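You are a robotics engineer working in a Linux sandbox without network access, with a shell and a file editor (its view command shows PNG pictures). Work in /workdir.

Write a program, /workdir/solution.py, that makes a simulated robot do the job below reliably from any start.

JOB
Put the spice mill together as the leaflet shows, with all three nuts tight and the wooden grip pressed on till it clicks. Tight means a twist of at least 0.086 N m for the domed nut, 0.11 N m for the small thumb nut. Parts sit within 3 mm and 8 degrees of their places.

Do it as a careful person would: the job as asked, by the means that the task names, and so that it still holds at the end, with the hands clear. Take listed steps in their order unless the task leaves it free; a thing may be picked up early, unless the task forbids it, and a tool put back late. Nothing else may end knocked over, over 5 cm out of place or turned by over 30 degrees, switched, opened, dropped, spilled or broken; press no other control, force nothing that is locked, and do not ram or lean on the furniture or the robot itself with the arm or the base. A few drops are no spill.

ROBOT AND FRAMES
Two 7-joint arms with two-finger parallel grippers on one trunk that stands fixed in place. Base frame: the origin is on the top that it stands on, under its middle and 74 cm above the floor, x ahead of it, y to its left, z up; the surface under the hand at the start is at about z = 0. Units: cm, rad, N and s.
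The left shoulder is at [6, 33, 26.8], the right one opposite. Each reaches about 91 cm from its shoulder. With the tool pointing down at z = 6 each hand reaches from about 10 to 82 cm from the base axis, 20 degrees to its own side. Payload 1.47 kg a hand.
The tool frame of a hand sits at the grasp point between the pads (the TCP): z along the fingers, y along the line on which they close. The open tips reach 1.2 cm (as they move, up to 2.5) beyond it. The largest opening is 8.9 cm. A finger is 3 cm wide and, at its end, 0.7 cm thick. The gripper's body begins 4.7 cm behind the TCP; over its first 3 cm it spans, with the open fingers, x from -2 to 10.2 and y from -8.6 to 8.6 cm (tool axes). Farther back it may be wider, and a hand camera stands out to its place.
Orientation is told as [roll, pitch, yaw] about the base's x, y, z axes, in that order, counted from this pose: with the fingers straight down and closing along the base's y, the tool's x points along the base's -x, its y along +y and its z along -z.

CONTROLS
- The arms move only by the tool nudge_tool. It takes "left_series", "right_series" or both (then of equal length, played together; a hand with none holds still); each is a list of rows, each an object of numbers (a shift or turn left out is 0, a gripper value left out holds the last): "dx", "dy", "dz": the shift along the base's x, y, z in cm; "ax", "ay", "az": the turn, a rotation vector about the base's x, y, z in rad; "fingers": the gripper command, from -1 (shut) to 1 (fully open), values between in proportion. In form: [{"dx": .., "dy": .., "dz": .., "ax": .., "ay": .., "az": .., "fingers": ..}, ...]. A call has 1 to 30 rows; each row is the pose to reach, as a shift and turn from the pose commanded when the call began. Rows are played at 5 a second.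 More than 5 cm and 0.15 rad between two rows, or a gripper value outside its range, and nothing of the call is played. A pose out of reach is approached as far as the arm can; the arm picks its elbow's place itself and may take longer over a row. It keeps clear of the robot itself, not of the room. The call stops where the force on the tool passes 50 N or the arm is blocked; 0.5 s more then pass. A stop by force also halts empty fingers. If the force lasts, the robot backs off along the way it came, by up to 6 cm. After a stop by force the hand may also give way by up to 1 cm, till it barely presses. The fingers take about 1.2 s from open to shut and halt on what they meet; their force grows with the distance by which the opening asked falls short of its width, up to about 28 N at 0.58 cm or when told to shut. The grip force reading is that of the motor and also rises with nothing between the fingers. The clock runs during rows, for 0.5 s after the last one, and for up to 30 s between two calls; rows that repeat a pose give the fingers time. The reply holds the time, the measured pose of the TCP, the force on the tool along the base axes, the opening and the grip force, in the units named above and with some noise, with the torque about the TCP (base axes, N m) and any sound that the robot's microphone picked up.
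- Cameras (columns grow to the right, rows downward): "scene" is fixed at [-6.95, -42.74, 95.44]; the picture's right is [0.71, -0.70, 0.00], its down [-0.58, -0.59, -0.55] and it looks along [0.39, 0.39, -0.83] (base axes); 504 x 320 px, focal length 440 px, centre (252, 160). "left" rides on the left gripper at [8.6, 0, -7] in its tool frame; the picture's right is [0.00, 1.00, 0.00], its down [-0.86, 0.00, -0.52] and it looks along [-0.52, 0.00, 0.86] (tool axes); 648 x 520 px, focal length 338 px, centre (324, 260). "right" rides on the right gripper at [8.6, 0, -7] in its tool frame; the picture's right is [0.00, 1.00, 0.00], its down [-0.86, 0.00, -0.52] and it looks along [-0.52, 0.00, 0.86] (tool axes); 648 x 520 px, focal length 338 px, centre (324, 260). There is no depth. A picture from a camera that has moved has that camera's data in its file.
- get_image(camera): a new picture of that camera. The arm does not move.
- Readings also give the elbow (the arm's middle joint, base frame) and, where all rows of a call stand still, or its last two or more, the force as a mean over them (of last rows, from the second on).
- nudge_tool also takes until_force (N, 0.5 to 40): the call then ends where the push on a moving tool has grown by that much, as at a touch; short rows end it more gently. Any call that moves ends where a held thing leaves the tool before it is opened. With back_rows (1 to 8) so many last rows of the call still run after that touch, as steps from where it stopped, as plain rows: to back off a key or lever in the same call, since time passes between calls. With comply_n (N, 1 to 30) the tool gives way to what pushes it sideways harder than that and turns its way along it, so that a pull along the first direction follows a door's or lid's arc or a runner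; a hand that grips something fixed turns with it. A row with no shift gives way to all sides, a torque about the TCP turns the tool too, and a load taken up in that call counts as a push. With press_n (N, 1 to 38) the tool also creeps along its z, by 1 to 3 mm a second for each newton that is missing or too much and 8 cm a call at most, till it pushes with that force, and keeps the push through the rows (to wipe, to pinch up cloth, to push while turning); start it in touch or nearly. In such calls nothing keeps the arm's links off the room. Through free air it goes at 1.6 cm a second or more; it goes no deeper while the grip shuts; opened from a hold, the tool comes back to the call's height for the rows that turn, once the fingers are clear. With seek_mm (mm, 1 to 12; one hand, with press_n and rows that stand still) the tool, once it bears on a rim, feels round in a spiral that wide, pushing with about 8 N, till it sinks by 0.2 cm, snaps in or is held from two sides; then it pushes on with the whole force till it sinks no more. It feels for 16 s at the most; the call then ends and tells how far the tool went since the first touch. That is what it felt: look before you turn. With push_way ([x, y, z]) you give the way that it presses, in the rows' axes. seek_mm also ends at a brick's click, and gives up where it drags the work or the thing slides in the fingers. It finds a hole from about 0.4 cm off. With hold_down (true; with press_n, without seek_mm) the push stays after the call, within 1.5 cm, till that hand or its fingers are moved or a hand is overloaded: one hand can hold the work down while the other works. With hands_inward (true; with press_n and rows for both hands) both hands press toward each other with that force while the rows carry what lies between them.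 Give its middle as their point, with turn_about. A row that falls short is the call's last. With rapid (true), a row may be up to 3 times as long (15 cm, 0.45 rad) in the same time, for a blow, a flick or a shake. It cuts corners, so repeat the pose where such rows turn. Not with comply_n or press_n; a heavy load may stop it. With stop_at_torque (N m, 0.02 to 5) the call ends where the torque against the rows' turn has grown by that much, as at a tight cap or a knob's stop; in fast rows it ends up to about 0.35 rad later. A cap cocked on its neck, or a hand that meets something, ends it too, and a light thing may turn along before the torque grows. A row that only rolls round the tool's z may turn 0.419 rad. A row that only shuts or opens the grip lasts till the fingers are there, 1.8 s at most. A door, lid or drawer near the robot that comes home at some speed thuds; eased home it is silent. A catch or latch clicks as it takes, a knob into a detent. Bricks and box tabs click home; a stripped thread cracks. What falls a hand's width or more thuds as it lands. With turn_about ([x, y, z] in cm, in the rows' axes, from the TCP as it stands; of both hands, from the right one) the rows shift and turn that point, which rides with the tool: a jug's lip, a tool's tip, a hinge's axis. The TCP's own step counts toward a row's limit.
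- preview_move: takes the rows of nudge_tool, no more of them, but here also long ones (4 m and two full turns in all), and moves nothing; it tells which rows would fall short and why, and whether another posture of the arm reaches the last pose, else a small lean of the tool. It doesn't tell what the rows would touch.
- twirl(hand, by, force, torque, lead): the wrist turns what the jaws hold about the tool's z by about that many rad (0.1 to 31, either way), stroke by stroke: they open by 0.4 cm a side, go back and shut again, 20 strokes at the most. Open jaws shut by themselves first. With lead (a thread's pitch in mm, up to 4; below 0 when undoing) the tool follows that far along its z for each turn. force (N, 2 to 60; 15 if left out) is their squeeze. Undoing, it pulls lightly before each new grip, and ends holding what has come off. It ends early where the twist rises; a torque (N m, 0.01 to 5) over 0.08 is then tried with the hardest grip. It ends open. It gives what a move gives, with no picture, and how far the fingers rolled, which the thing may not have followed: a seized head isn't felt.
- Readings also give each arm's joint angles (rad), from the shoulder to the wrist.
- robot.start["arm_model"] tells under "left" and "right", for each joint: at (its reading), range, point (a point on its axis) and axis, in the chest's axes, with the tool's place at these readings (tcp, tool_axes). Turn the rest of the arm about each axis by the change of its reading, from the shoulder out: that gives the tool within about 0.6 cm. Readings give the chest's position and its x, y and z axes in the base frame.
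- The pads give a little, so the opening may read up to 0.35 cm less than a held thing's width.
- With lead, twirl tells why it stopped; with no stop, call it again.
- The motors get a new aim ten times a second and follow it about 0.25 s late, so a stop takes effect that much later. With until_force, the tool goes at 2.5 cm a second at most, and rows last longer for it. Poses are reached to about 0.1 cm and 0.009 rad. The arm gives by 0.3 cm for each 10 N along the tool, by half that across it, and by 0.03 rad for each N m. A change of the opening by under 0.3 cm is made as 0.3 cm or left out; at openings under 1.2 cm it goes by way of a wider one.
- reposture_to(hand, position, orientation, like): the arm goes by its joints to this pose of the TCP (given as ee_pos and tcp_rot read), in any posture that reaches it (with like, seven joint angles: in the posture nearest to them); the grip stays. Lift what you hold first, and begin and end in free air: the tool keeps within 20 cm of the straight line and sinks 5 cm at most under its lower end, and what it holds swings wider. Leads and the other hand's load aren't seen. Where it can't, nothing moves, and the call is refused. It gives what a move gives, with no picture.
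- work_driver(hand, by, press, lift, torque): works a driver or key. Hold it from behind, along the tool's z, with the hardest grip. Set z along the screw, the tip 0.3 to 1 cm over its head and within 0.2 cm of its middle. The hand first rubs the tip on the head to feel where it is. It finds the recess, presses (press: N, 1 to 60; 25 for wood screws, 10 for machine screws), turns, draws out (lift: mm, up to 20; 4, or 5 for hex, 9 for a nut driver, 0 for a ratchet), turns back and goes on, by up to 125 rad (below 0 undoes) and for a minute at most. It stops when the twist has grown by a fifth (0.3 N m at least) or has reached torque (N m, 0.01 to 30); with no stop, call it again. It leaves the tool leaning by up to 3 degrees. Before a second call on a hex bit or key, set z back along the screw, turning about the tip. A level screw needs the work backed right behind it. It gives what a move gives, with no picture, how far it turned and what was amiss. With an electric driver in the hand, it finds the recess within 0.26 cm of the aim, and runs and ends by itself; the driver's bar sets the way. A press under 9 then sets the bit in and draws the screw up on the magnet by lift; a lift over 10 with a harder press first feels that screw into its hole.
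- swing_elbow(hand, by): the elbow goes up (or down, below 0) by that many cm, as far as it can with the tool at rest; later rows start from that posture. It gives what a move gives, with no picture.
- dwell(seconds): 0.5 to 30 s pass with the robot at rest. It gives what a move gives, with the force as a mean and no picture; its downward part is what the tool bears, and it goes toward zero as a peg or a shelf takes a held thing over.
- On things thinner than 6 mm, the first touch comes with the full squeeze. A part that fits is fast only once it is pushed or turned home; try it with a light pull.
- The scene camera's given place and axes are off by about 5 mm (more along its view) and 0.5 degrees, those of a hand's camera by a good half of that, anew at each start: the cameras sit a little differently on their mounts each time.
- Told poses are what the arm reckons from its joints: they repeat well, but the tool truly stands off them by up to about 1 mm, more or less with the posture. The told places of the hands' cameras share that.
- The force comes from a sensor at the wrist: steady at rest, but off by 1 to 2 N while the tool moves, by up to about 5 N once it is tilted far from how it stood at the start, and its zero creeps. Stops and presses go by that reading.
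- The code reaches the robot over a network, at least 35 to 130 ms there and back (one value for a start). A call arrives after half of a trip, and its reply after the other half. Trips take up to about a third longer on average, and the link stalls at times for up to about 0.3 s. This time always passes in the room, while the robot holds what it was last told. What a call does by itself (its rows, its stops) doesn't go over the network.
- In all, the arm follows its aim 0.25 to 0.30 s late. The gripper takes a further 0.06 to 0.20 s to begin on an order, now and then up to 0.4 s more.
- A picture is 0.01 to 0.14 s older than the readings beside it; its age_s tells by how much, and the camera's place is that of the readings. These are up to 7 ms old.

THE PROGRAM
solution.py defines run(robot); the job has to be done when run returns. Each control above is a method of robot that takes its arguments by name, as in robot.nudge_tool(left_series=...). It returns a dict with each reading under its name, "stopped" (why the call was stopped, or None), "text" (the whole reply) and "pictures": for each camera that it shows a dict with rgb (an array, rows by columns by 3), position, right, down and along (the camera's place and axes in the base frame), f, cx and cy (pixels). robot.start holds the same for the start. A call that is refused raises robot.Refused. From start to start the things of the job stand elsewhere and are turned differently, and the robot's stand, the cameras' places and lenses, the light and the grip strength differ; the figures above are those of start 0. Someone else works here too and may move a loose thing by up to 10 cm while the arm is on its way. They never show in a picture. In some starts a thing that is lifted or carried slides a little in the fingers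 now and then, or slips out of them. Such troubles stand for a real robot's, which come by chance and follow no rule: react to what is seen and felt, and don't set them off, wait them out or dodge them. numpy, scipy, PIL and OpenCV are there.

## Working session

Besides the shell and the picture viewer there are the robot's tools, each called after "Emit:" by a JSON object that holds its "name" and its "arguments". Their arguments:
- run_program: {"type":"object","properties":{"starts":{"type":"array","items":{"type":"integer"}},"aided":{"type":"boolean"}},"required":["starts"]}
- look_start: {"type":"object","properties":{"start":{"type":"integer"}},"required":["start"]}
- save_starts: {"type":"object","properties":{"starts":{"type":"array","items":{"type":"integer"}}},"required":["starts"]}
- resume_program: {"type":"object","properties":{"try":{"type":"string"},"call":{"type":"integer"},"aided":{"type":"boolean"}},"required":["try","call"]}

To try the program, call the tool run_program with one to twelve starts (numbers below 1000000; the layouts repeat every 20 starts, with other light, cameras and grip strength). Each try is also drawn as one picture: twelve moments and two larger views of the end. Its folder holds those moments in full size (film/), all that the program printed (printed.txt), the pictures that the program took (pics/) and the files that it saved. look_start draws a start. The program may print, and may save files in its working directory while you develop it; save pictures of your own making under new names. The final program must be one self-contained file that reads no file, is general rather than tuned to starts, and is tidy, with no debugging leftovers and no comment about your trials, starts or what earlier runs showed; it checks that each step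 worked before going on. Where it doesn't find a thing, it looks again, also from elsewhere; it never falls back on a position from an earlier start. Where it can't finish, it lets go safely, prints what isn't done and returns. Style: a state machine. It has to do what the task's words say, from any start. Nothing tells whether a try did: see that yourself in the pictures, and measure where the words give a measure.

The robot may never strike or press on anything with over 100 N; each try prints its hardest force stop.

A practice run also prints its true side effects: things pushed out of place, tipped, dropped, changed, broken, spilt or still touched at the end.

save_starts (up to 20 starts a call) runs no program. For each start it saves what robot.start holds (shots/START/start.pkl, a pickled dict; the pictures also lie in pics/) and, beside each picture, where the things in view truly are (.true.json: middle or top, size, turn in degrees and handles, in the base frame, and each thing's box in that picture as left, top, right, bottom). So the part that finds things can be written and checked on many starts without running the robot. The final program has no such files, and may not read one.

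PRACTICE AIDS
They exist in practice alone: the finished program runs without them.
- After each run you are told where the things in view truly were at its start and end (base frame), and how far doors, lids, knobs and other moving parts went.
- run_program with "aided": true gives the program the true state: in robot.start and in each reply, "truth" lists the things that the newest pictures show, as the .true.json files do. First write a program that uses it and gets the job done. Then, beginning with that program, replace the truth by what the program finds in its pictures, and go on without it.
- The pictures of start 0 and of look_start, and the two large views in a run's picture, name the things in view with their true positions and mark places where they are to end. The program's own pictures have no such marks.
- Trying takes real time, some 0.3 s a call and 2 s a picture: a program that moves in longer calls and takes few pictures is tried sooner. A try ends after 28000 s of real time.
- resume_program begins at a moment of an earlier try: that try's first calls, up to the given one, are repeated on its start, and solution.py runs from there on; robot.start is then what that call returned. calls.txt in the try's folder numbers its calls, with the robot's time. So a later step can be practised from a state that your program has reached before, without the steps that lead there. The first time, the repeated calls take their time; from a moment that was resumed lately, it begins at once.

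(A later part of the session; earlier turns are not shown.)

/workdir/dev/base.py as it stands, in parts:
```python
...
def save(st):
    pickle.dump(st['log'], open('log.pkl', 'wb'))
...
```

Emit:
{"name": "run_program", "arguments": {"starts": [200,201,205,207,208,210,211,215,216,217]}}

```text
start 200: the program ran to its end; ended at 1575 s after 805 calls; force stops 0; side effects: none; picture: runs/045_start200/film.png
truly, at the start (base frame, cm): spice mill box middle [38.5, 3.7, 4.8], turned -88.0 degrees; spice drawer middle [25.6, 20.5, 2.4], turned -90.0 degrees; mill spindle middle [41.5, 19.3, 7.4], turned -90.0 degrees; cone burr middle [43.4, 24.7, 1.8], turned 61.0 degrees; ring burr middle [43.9, 38.1, 1.6], turned 84.0 degrees; red hopper middle [28.0, 32.0, 3.3], turned 0.0 degrees; hopper cover middle [33.4, -34.5, 1.9], turned 5.0 degrees; spacer collar middle [27.6, -20.4, 1.3], turned 171.0 degrees; iron crank middle [45.0, -28.3, 2.0], turned -2.0 degrees; crank washer middle [22.5, -15.0, 2.0], turned -90.0 degrees; small thumb nut middle [22.5, -25.8, 1.8], turned -90.0 degrees; small thumb nut middle [26.2, -29.9, 1.8], turned 74.0 degrees; domed nut middle [47.4, -16.2, 1.6], turned -80.0 degrees; wooden crank grip middle [44.2, -35.5, 1.3], turned -98.0 degrees; spice mill leaflet middle [58.4, 9.3, 13.3], turned -91.0 degrees; crank board middle [32.5, -22.5, 1.3], turned -90.0 degrees
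truly, at the end (base frame, cm): spice mill box middle [38.4, 3.7, 4.8], turned -88.0 degrees; spice drawer middle [36.3, 3.6, 2.8], turned -88.0 degrees; red hopper middle [38.3, 3.8, 10.5], turned 93.0 degrees; hopper cover middle [38.3, 3.7, 13.7], turned 69.0 degrees; iron crank middle [38.6, -0.5, 17.2], turned -86.0 degrees; small thumb nut middle [38.0, 10.5, 9.5], turned 44.0 degrees; small thumb nut middle [38.6, -3.1, 9.5], turned -49.0 degrees; domed nut middle [38.3, 3.7, 18.4], turned -151.0 degrees; wooden crank grip middle [38.9, -4.8, 18.4], turned 151.0 degrees; burr board middle [32.5, 26.5, 1.9], turned -90.0 degrees
The spice mill is put together.

start 201: the program ran to its end; ended at 1546 s after 793 calls; force stops 0; side effects: none; picture: runs/045_start201/film.png
truly, at the start (base frame, cm): spice mill box middle [38.3, 11.4, 4.8], turned -100.0 degrees; spice drawer middle [25.6, 30.5, 2.4], turned -90.0 degrees; mill spindle middle [41.5, 29.3, 7.4], turned -90.0 degrees; cone burr middle [45.3, 33.0, 1.8], turned -178.0 degrees; ring burr middle [42.5, 46.2, 1.8], turned 88.0 degrees; red hopper middle [28.0, 42.0, 3.3], turned 0.0 degrees; hopper cover middle [35.4, -13.8, 2.1], turned -176.0 degrees; spacer collar middle [33.0, -2.3, 1.3], turned 93.0 degrees; iron crank middle [46.3, -4.0, 2.1], turned -170.0 degrees; crank washer middle [22.5, -5.0, 2.0], turned -90.0 degrees; small thumb nut middle [25.6, -14.8, 1.8], turned 22.0 degrees; small thumb nut middle [8.1, -20.8, 1.0], turned 69.0 degrees; domed nut middle [37.5, -24.7, 1.5], turned 10.0 degrees; wooden crank grip middle [45.4, -17.1, 2.1], turned -20.0 degrees; spice mill leaflet middle [58.0, 21.0, 13.3], turned -90.0 degrees; crank board middle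 [32.5, -12.5, 1.3], turned -90.0 degrees
truly, at the end (base frame, cm): spice mill box middle [38.2, 11.3, 4.8], turned -100.0 degrees; spice drawer middle [36.1, 11.7, 2.8], turned -100.0 degrees; ring burr middle [38.1, 11.3, 8.2], turned -101.0 degrees; red hopper middle [38.1, 11.5, 10.5], turned -100.0 degrees; hopper cover middle [38.1, 11.4, 13.7], turned -40.0 degrees; spacer collar middle [38.1, 11.4, 15.5], turned -81.0 degrees; iron crank middle [37.4, 7.2, 17.2], turned -100.0 degrees; crank washer middle [38.2, 11.4, 17.2], turned -89.0 degrees; small thumb nut middle [36.9, 4.7, 9.5], turned -41.0 degrees; small thumb nut middle [39.3, 18.1, 9.5], turned -3.0 degrees; domed nut middle [38.2, 11.4, 18.5], turned -101.0 degrees; wooden crank grip middle [36.7, 3.0, 18.4], turned -159.0 degrees; burr board middle [32.5, 36.5, 1.9], turned -90.0 degrees
PRESS_ON: the right hand was stopped: stopped in row 4 (right hand): the held thing left the tool; the commanded pose is now the measured one
The spice mill is put together.

start 205: the program ran to its end; ended at 1538 s after 800 calls; force stops 0; side effects: none; picture: runs/045_start205/film.png
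truly, at the start (base frame, cm): spice mill box middle [39.8, 2.2, 4.8], turned -91.0 degrees; spice drawer middle [25.6, 20.5, 2.4], turned -90.0 degrees; mill spindle middle [41.5, 19.3, 7.4], turned -90.0 degrees; cone burr middle [42.7, 14.6, 1.5], turned 152.0 degrees; ring burr middle [43.4, 31.7, 1.8], turned -26.0 degrees; red hopper middle [28.0, 32.0, 3.3], turned 0.0 degrees; hopper cover middle [34.2, -30.3, 2.1], turned -147.0 degrees; spacer collar middle [32.8, -21.0, 1.3], turned 51.0 degrees; iron crank middle [47.5, -19.9, 1.6], turned 88.0 degrees; small thumb nut middle [16.9, -33.7, 1.0], turned -145.0 degrees; domed nut middle [28.2, -15.3, 1.9], turned -161.0 degrees; wooden crank grip middle [42.3, -20.6, 2.1], turned -92.0 degrees; spice mill leaflet middle [58.0, 11.0, 13.3], turned -90.0 degrees; crank board middle [32.5, -22.5, 1.3], turned -90.0 degrees; burr board middle [32.5, 26.5, 1.9], turned -90.0 degrees
truly, at the end (base frame, cm): spice mill box middle [39.7, 2.1, 4.8], turned -92.0 degrees; spice drawer middle [37.6, 2.1, 2.8], turned -92.0 degrees; ring burr middle [39.6, 2.1, 8.2], turned -91.0 degrees; red hopper middle [39.6, 2.2, 10.5], turned 88.0 degrees; hopper cover middle [39.6, 2.2, 13.7], turned -64.0 degrees; spacer collar middle [39.6, 2.1, 15.5], turned 127.0 degrees; iron crank middle [39.5, -2.1, 17.2], turned -92.0 degrees; crank washer middle [39.6, 2.2, 17.2], turned -107.0 degrees; small thumb nut middle [39.8, 8.9, 9.5], turned -120.0 degrees; small thumb nut middle [39.4, -4.7, 9.5], turned 41.0 degrees; domed nut middle [39.6, 2.1, 18.4], turned -160.0 degrees; wooden crank grip middle [39.3, -6.4, 18.4], turned -61.0 degrees; burr board middle [32.5, 26.5, 1.9], turned -90.0 degrees
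The spice mill is put together.

start 207: the program ran to its end; ended at 1793 s after 866 calls; force stops 0; side effects: none; picture: runs/045_start207/film.png
truly, at the start (base frame, cm): spice mill box middle [35.4, 2.7, 4.8], turned -90.0 degrees; spice drawer middle [33.3, 19.4, 2.4], turned 23.0 degrees; mill spindle middle [41.5, 19.3, 7.4], turned -90.0 degrees; cone burr middle [41.5, 26.5, 1.8], turned -90.0 degrees; ring burr middle [41.5, 33.5, 1.8], turned -90.0 degrees; red hopper middle [28.0, 32.0, 3.3], turned 0.0 degrees; hopper cover middle [33.0, -28.0, 2.1], turned -90.0 degrees; spacer collar middle [47.2, -31.9, 1.0], turned -77.0 degrees; iron crank middle [43.5, -15.8, 2.8], turned 41.0 degrees; small thumb nut middle [11.7, -23.1, 1.0], turned -141.0 degrees; small thumb nut middle [26.7, -38.7, 1.0], turned -79.0 degrees; domed nut middle [24.7, -20.7, 1.9], turned -55.0 degrees; wooden crank grip middle [42.5, -27.0, 2.1], turned 112.0 degrees; spice mill leaflet middle [58.0, 11.0, 13.3], turned -90.0 degrees; crank board middle [32.5, -22.5, 1.3], turned -90.0 degrees; burr board middle [32.5, 26.5, 1.9], turned -90.0 degrees
truly, at the end (base frame, cm): spice mill box middle [35.4, 2.7, 4.8], turned -89.0 degrees; spice drawer middle [33.3, 2.7, 2.8], turned -89.0 degrees; red hopper middle [35.3, 2.8, 10.5], turned 91.0 degrees; hopper cover middle [35.3, 2.8, 13.7], turned -34.0 degrees; spacer collar middle [35.3, 2.7, 15.5], turned 109.0 degrees; iron crank middle [35.4, -1.5, 17.2], turned -89.0 degrees; crank washer middle [35.3, 2.7, 17.2], turned -104.0 degrees; small thumb nut middle [35.2, 9.5, 9.5], turned 36.0 degrees; small thumb nut middle [35.4, -4.1, 9.5], turned 57.0 degrees; domed nut middle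 [35.3, 2.7, 18.4], turned -94.0 degrees; wooden crank grip middle [35.4, -5.8, 18.4], turned -18.0 degrees; burr board middle [32.5, 26.5, 1.9], turned -90.0 degrees
CARRY: the cone slipped out
GRASP: the cone slipped out
SET_DOWN: the domed nut slipped out
The spice mill is put together.

start 208: the program ran to its end; ended at 1652 s after 814 calls; force stops 0; side effects: none; picture: runs/045_start208/film.png
truly, at the start (base frame, cm): spice mill box middle [32.1, 0.1, 4.8], turned -91.0 degrees; spice drawer middle [20.6, 20.5, 2.4], turned -90.0 degrees; mill spindle middle [36.5, 19.3, 7.4], turned -90.0 degrees; cone burr middle [38.7, 25.9, 1.8], turned 33.0 degrees; ring burr middle [36.5, 33.5, 1.8], turned -90.0 degrees; red hopper middle [23.0, 32.0, 3.3], turned 0.0 degrees; hopper cover middle [29.7, -31.4, 2.1], turned 14.0 degrees; spacer collar middle [38.9, -13.7, 1.3], turned -51.0 degrees; iron crank middle [35.8, -20.5, 2.0], turned -169.0 degrees; crank washer middle [17.5, -15.0, 2.0], turned -90.0 degrees; small thumb nut middle [13.7, -22.0, 1.8], turned -176.0 degrees; small thumb nut middle [16.0, -27.2, 1.8], turned -79.0 degrees; domed nut middle [17.5, -20.5, 1.9], turned -90.0 degrees; wooden crank grip middle [23.8, -22.8, 2.1], turned -33.0 degrees; spice mill leaflet middle [53.0, 11.0, 13.3], turned -90.0 degrees; crank board middle [27.5, -22.5, 1.3], turned -90.0 degrees
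truly, at the end (base frame, cm): spice mill box middle [32.1, 0.1, 4.8], turned -91.0 degrees; spice drawer middle [30.0, 0.2, 2.8], turned -91.0 degrees; ring burr middle [32.0, 0.1, 8.2], turned 89.0 degrees; red hopper middle [32.0, 0.2, 10.5], turned -91.0 degrees; hopper cover middle [32.0, 0.2, 13.7], turned 69.0 degrees; spacer collar middle [32.0, 0.2, 15.5], turned -19.0 degrees; iron crank middle [32.1, -4.1, 17.2], turned -89.0 degrees; crank washer middle [32.0, 0.2, 17.2], turned 143.0 degrees; small thumb nut middle [32.1, 6.9, 9.5], turned 15.0 degrees; small thumb nut middle [31.9, -6.7, 9.5], turned 111.0 degrees; domed nut middle [32.0, 0.1, 18.4], turned -166.0 degrees; wooden crank grip middle [32.1, -8.4, 18.4], turned -26.0 degrees; burr board middle [27.5, 26.5, 1.9], turned -90.0 degrees
The spice mill is put together.

start 210: the program ran to its end; ended at 1769 s after 879 calls; force stops 0; side effects: none; picture: runs/045_start210/film.png
truly, at the start (base frame, cm): spice mill box middle [31.0, 2.6, 4.8], turned -85.0 degrees; spice drawer middle [20.6, 20.5, 2.4], turned -90.0 degrees; mill spindle middle [36.5, 19.3, 7.4], turned -90.0 degrees; cone burr middle [39.4, 23.6, 1.8], turned 146.0 degrees; ring burr middle [36.5, 33.5, 1.8], turned -90.0 degrees; red hopper middle [23.0, 32.0, 3.3], turned 0.0 degrees; hopper cover middle [27.2, -24.6, 2.1], turned 11.0 degrees; spacer collar middle [31.0, -11.7, 1.3], turned 26.0 degrees; iron crank middle [38.7, -16.8, 2.8], turned -5.0 degrees; crank washer middle [17.5, -15.0, 2.0], turned -90.0 degrees; small thumb nut middle [20.2, -37.8, 1.0], turned -23.0 degrees; domed nut middle [42.8, -28.1, 1.5], turned 72.0 degrees; wooden crank grip middle [39.0, -8.0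, 1.3], turned 35.0 degrees; spice mill leaflet middle [53.0, 11.0, 13.3], turned -90.0 degrees; crank board middle [27.5, -22.5, 1.3], turned -90.0 degrees; burr board middle [27.5, 26.5, 1.9], turned -90.0 degrees
truly, at the end (base frame, cm): spice mill box middle [31.0, 2.7, 4.8], turned -86.0 degrees; spice drawer middle [28.9, 2.6, 2.8], turned -86.0 degrees; red hopper middle [30.9, 2.8, 10.5], turned -86.0 degrees; hopper cover middle [30.8, 2.7, 13.7], turned 48.0 degrees; spacer collar middle [30.9, 2.7, 15.5], turned 148.0 degrees; iron crank middle [31.2, -1.5, 17.2], turned -85.0 degrees; crank washer middle [30.9, 2.8, 17.2], turned -127.0 degrees; small thumb nut middle [31.4, -4.1, 9.5], turned 143.0 degrees; small thumb nut middle [30.3, 9.5, 9.5], turned -116.0 degrees; domed nut middle [30.9, 2.7, 18.4], turned -87.0 degrees; wooden crank grip middle [31.6, -5.8, 18.4], turned -70.0 degrees; burr board middle [27.5, 26.5, 1.9], turned -90.0 degrees
SET_DOWN: the hopper cannot be put down there
SET_DOWN: the hopper slipped out
SET_DOWN: the right arm fell short
SET_DOWN: the right thumb nut slipped out
The spice mill is put together.

start 211: the program ran to its end; ended at 1740 s after 874 calls; force stops 0; side effects: none; picture: runs/045_start211/film.png
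truly, at the start (base frame, cm): spice mill box middle [34.3, 9.1, 4.8], turned -89.0 degrees; spice drawer middle [20.6, 25.5, 2.4], turned -90.0 degrees; mill spindle middle [36.5, 24.3, 7.4], turned -90.0 degrees; cone burr middle [32.1, 22.1, 1.8], turned -3.0 degrees; ring burr middle [36.1, 33.9, 1.8], turned -50.0 degrees; red hopper middle [23.0, 37.0, 3.3], turned 0.0 degrees; hopper cover middle [28.0, -23.0, 2.1], turned -90.0 degrees; spacer collar middle [42.0, -11.1, 1.1], turned 73.0 degrees; iron crank middle [34.5, -12.1, 2.7], turned -134.0 degrees; crank washer middle [17.5, -10.0, 2.0], turned -90.0 degrees; small thumb nut middle [17.5, -20.8, 1.8], turned -90.0 degrees; small thumb nut middle [1.4, -21.1, 1.0], turned -135.0 degrees; domed nut middle [24.4, -12.0, 1.9], turned -149.0 degrees; wooden crank grip middle [35.4, -23.7, 2.1], turned 8.0 degrees; spice mill leaflet middle [53.0, 16.0, 13.3], turned -90.0 degrees; crank board middle [27.5, -17.5, 1.3], turned -90.0 degrees
truly, at the end (base frame, cm): spice mill box middle [34.3, 9.1, 4.8], turned -88.0 degrees; spice drawer middle [32.2, 9.1, 2.8], turned -88.0 degrees; red hopper middle [34.2, 9.2, 10.5], turned -89.0 degrees; hopper cover middle [34.2, 9.1, 13.7], turned -73.0 degrees; spacer collar middle [34.2, 9.1, 15.5], turned 138.0 degrees; iron crank middle [34.4, 4.9, 17.2], turned -87.0 degrees; small thumb nut middle [34.0, 15.9, 9.5], turned 42.0 degrees; small thumb nut middle [34.4, 2.3, 9.5], turned -34.0 degrees; domed nut middle [34.2, 9.1, 18.4], turned -92.0 degrees; wooden crank grip middle [34.6, 0.6, 18.4], turned -15.0 degrees; burr board middle [27.5, 31.5, 1.9], turned -90.0 degrees
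SET_DOWN: the drawer slipped out
CARRY: the cover slipped out
CARRY: the cover slipped out
GRASP: the left arm fell short
GRASP: the left arm fell short
PRESS_ON: the left hand was stopped: stopped in row 4 (left hand): the held thing left the tool; the commanded pose is now the measured one
The spice mill is put together.

start 215: the program ran to its end; ended at 1583 s after 772 calls; force stops 0; side effects: none; picture: runs/045_start215/film.png
truly, at the start (base frame, cm): spice mill box middle [38.5, 11.7, 4.8], turned -79.0 degrees; spice drawer middle [25.6, 30.5, 2.4], turned -90.0 degrees; mill spindle middle [41.5, 29.3, 7.4], turned -90.0 degrees; cone burr middle [34.7, 29.6, 1.8], turned 34.0 degrees; ring burr middle [41.7, 46.7, 1.8], turned 94.0 degrees; red hopper middle [28.0, 42.0, 3.3], turned 0.0 degrees; hopper cover middle [38.7, -23.8, 2.1], turned 59.0 degrees; spacer collar middle [32.3, -10.9, 1.3], turned -160.0 degrees; iron crank middle [41.3, -7.9, 2.4], turned -2.0 degrees; crank washer middle [22.5, -5.0, 2.0], turned -90.0 degrees; small thumb nut middle [26.9, -17.2, 1.8], turned 58.0 degrees; domed nut middle [47.5, -17.2, 1.5], turned 162.0 degrees; wooden crank grip middle [27.7, -6.7, 2.1], turned -110.0 degrees; spice mill leaflet middle [58.7, 19.5, 13.3], turned -90.0 degrees; crank board middle [32.5, -12.5, 1.3], turned -90.0 degrees; burr board middle [32.5, 36.5, 1.9], turned -90.0 degrees
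truly, at the end (base frame, cm): spice mill box middle [38.6, 11.7, 4.8], turned -79.0 degrees; spice drawer middle [36.5, 11.3, 2.8], turned -79.0 degrees; red hopper middle [38.4, 11.8, 10.5], turned 100.0 degrees; hopper cover middle [38.5, 11.7, 13.7], turned -169.0 degrees; iron crank middle [39.4, 7.6, 17.2], turned -78.0 degrees; small thumb nut middle [39.7, 5.0, 9.5], turned 9.0 degrees; domed nut middle [38.5, 11.7, 18.4], turned -22.0 degrees; wooden crank grip middle [40.3, 3.4, 18.4], turned 145.0 degrees; burr board middle [32.5, 36.5, 1.9], turned -90.0 degrees
PRESS_ON: the left hand was stopped: stopped in row 4 (left hand): the held thing left the tool; the commanded pose is now the measured one
The spice mill is put together.

start 216: the program ran to its end; ended at 1792 s after 914 calls; force stops 0; side effects: none; picture: runs/045_start216/film.png
truly, at the start (base frame, cm): spice mill box middle [32.0, 7.0, 4.8], turned -88.0 degrees; spice drawer middle [20.6, 25.5, 2.4], turned -90.0 degrees; mill spindle middle [36.5, 24.3, 7.4], turned -90.0 degrees; cone burr middle [31.6, 26.4, 1.8], turned 17.0 degrees; ring burr middle [37.9, 34.1, 1.8], turned -78.0 degrees; red hopper middle [23.0, 37.0, 3.3], turned 0.0 degrees; hopper cover middle [28.0, -23.0, 2.1], turned -90.0 degrees; spacer collar middle [33.1, -14.4, 1.3], turned 51.0 degrees; iron crank middle [32.7, -5.6, 1.8], turned -169.0 degrees; crank washer middle [17.5, -10.0, 2.0], turned -90.0 degrees; small thumb nut middle [20.9, -20.8, 1.8], turned -120.0 degrees; small thumb nut middle [20.7, -35.2, 1.0], turned -125.0 degrees; domed nut middle [23.1, -14.5, 1.9], turned -64.0 degrees; wooden crank grip middle [40.0, -28.0, 2.1], turned -121.0 degrees;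 spice mill leaflet middle [53.0, 16.0, 13.3], turned -89.0 degrees; crank board middle [27.5, -17.5, 1.3], turned -90.0 degrees
truly, at the end (base frame, cm): spice mill box middle [32.1, 6.9, 4.8], turned -89.0 degrees; spice drawer middle [30.0, 6.9, 2.8], turned -89.0 degrees; ring burr middle [32.0, 6.9, 8.2], turned -88.0 degrees; red hopper middle [32.0, 7.0, 10.5], turned -89.0 degrees; hopper cover middle [32.0, 6.9, 13.7], turned -45.0 degrees; spacer collar middle [32.0, 6.9, 15.5], turned -17.0 degrees; iron crank middle [32.0, 2.7, 17.2], turned -89.0 degrees; crank washer middle [32.0, 6.9, 17.2], turned 143.0 degrees; small thumb nut middle [31.8, 13.7, 9.5], turned 77.0 degrees; small thumb nut middle [32.1, 0.1, 9.5], turned 126.0 degrees; domed nut middle [31.9, 6.9, 18.4], turned -58.0 degrees; wooden crank grip middle [32.0, -1.6, 18.4], turned -43.0 degrees; burr board middle [27.5, 31.5, 1.9], turned -90.0 degrees
CARRY: the drawer slipped out
The spice mill is put together.

start 217: the program ran to its end; ended at 1533 s after 784 calls; force stops 0; side effects: none; picture: runs/045_start217/film.png
truly, at the start (base frame, cm): spice mill box middle [39.1, 0.5, 4.8], turned -83.0 degrees; spice drawer middle [25.6, 20.5, 2.4], turned -90.0 degrees; mill spindle middle [41.5, 19.3, 7.4], turned -90.0 degrees; cone burr middle [41.0, 23.8, 1.8], turned 8.0 degrees; ring burr middle [35.9, 15.6, 1.8], turned 96.0 degrees; red hopper middle [38.7, 35.4, 3.3], turned -171.0 degrees; hopper cover middle [33.1, -23.2, 2.1], turned -17.0 degrees; spacer collar middle [43.0, -34.0, 1.1], turned -176.0 degrees; iron crank middle [41.0, -13.1, 2.0], turned 8.0 degrees; crank washer middle [22.5, -15.0, 2.0], turned -90.0 degrees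; small thumb nut middle [30.9, -32.0, 1.8], turned -159.0 degrees; domed nut middle [22.5, -20.5, 1.9], turned -90.0 degrees; wooden crank grip middle [45.0, -18.6, 2.1], turned -109.0 degrees; spice mill leaflet middle [58.4, 12.0, 13.3], turned -90.0 degrees; crank board middle [32.5, -22.5, 1.3], turned -90.0 degrees; burr board middle [32.5, 26.5, 1.9], turned -90.0 degrees
truly, at the end (base frame, cm): spice mill box middle [39.1, 0.5, 4.8], turned -83.0 degrees; spice drawer middle [37.0, 0.2, 2.8], turned -83.0 degrees; ring burr middle [39.0, 0.4, 8.2], turned -83.0 degrees; red hopper middle [39.0, 0.6, 10.5], turned -83.0 degrees; hopper cover middle [39.0, 0.5, 13.7], turned -19.0 degrees; spacer collar middle [39.1, 0.5, 15.5], turned -165.0 degrees; iron crank middle [39.6, -3.7, 17.2], turned -83.0 degrees; crank washer middle [39.0, 0.5, 17.2], turned -97.0 degrees; small thumb nut middle [38.2, 7.2, 9.5], turned 23.0 degrees; small thumb nut middle [39.9, -6.3, 9.5], turned 22.0 degrees; domed nut middle [39.0, 0.5, 18.4], turned 30.0 degrees; wooden crank grip middle [40.1, -7.9, 18.4], turned 162.0 degrees; burr board middle [32.5, 26.5, 1.9], turned -90.0 degrees
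CARRY: refused: it found no way there; nothing moved
CARRY: refused: it found no way there; nothing moved
The spice mill is put together.
```

```bash
cd /workdir; cmp solution.py runs/045_start217/solution.py && echo "same as tried"; grep -nE "open\(|pickle|truth|import os|start[0-9]|trial" solution.py; grep -n "^import\|^from\|print(" solution.py; python - <<'E'
from PIL import Image, ImageDraw
starts=[200,201,205,207,208,210,211,215,216,217]
sheet=Image.new('RGB',(4*480,3*300))
for i,s in enumerate(starts):
    im=Image.open(f'runs/045_start{s}/film.png').convert('RGB').crop((960,400,1280,600)).resize((480,300),Image.LANCZOS)
    ImageDraw.Draw(im).text((420,5),str(s),fill=(255,255,0)); sheet.paste(im,((i%4)*480,(i//4)*300))
sheet.save('/tmp/ends.png')
E
```

```text
same as tried
6:from collections import Counter
7:from contextlib import suppress
8:from dataclasses import dataclass
9:from enum import Enum, auto
10:from functools import cached_property, lru_cache
11:from itertools import product
13:import cv2
14:import numpy as np
15:from scipy.linalg import block_diag
1863:                print(f"{state.name}: {trouble}")
1989:        print(f"No way to grasp the {self.step.name} as it was seen.")
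2433:        print(f"Not done: {', '.join(undone)}." if undone else "The spice mill is put together.")
```

View /tmp/ends.png

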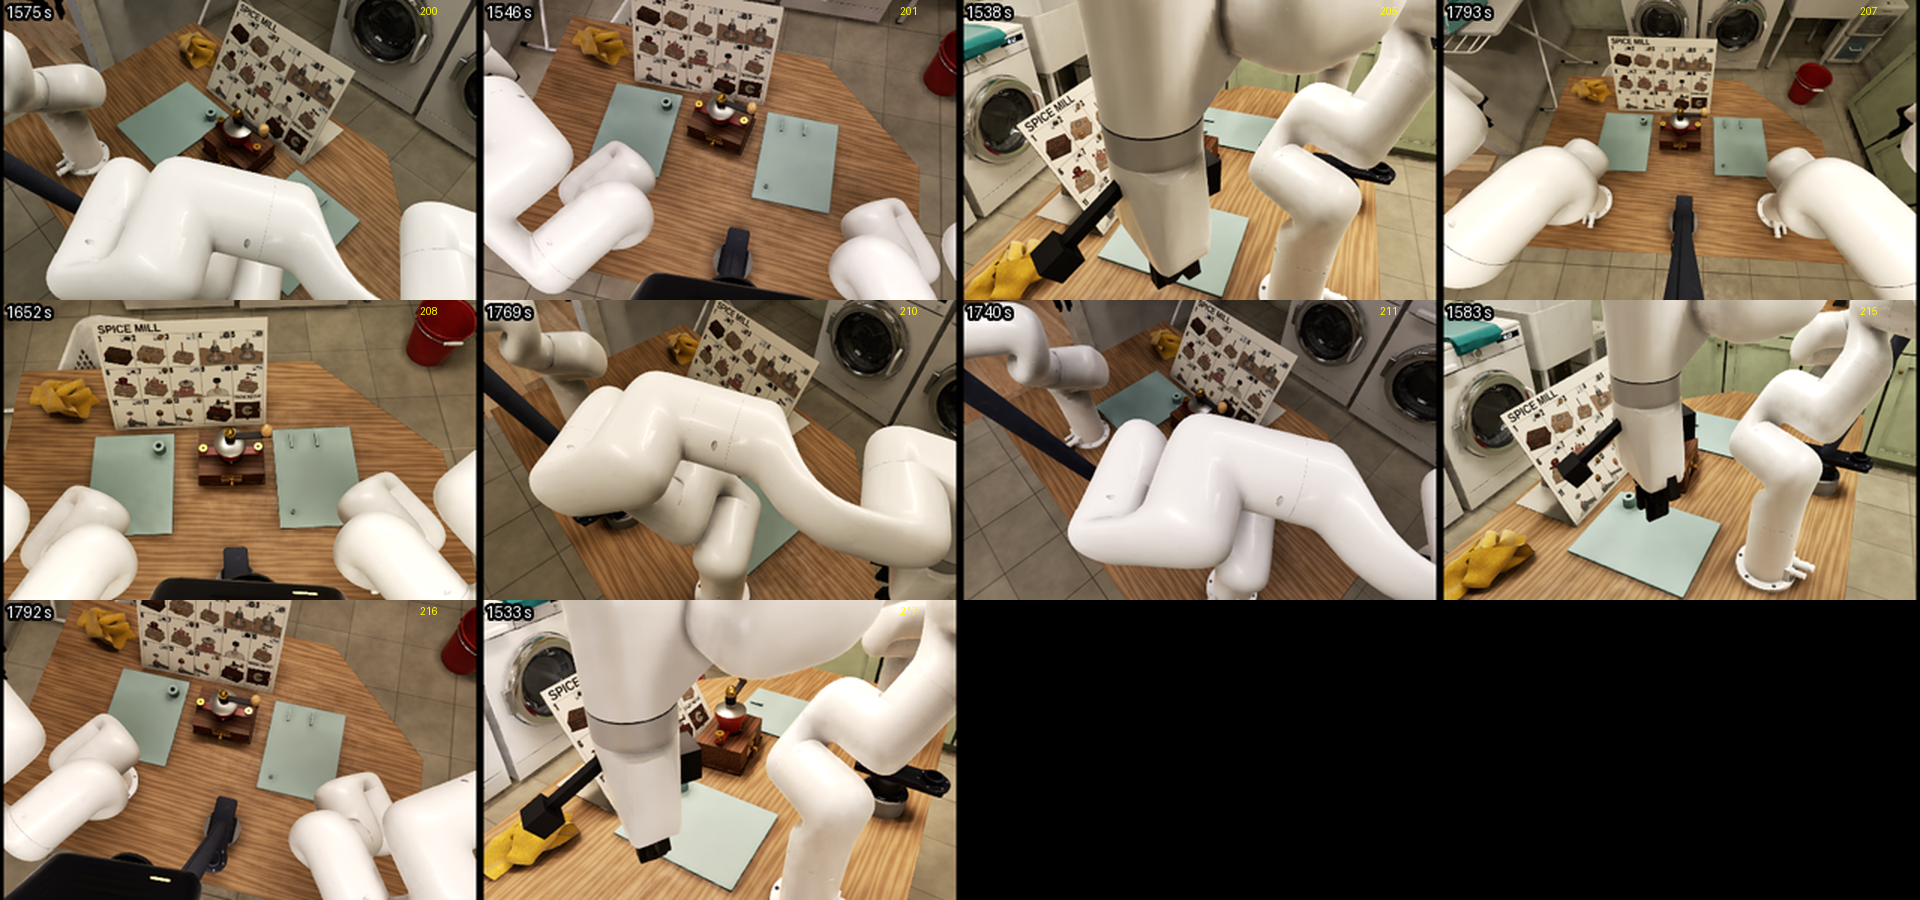

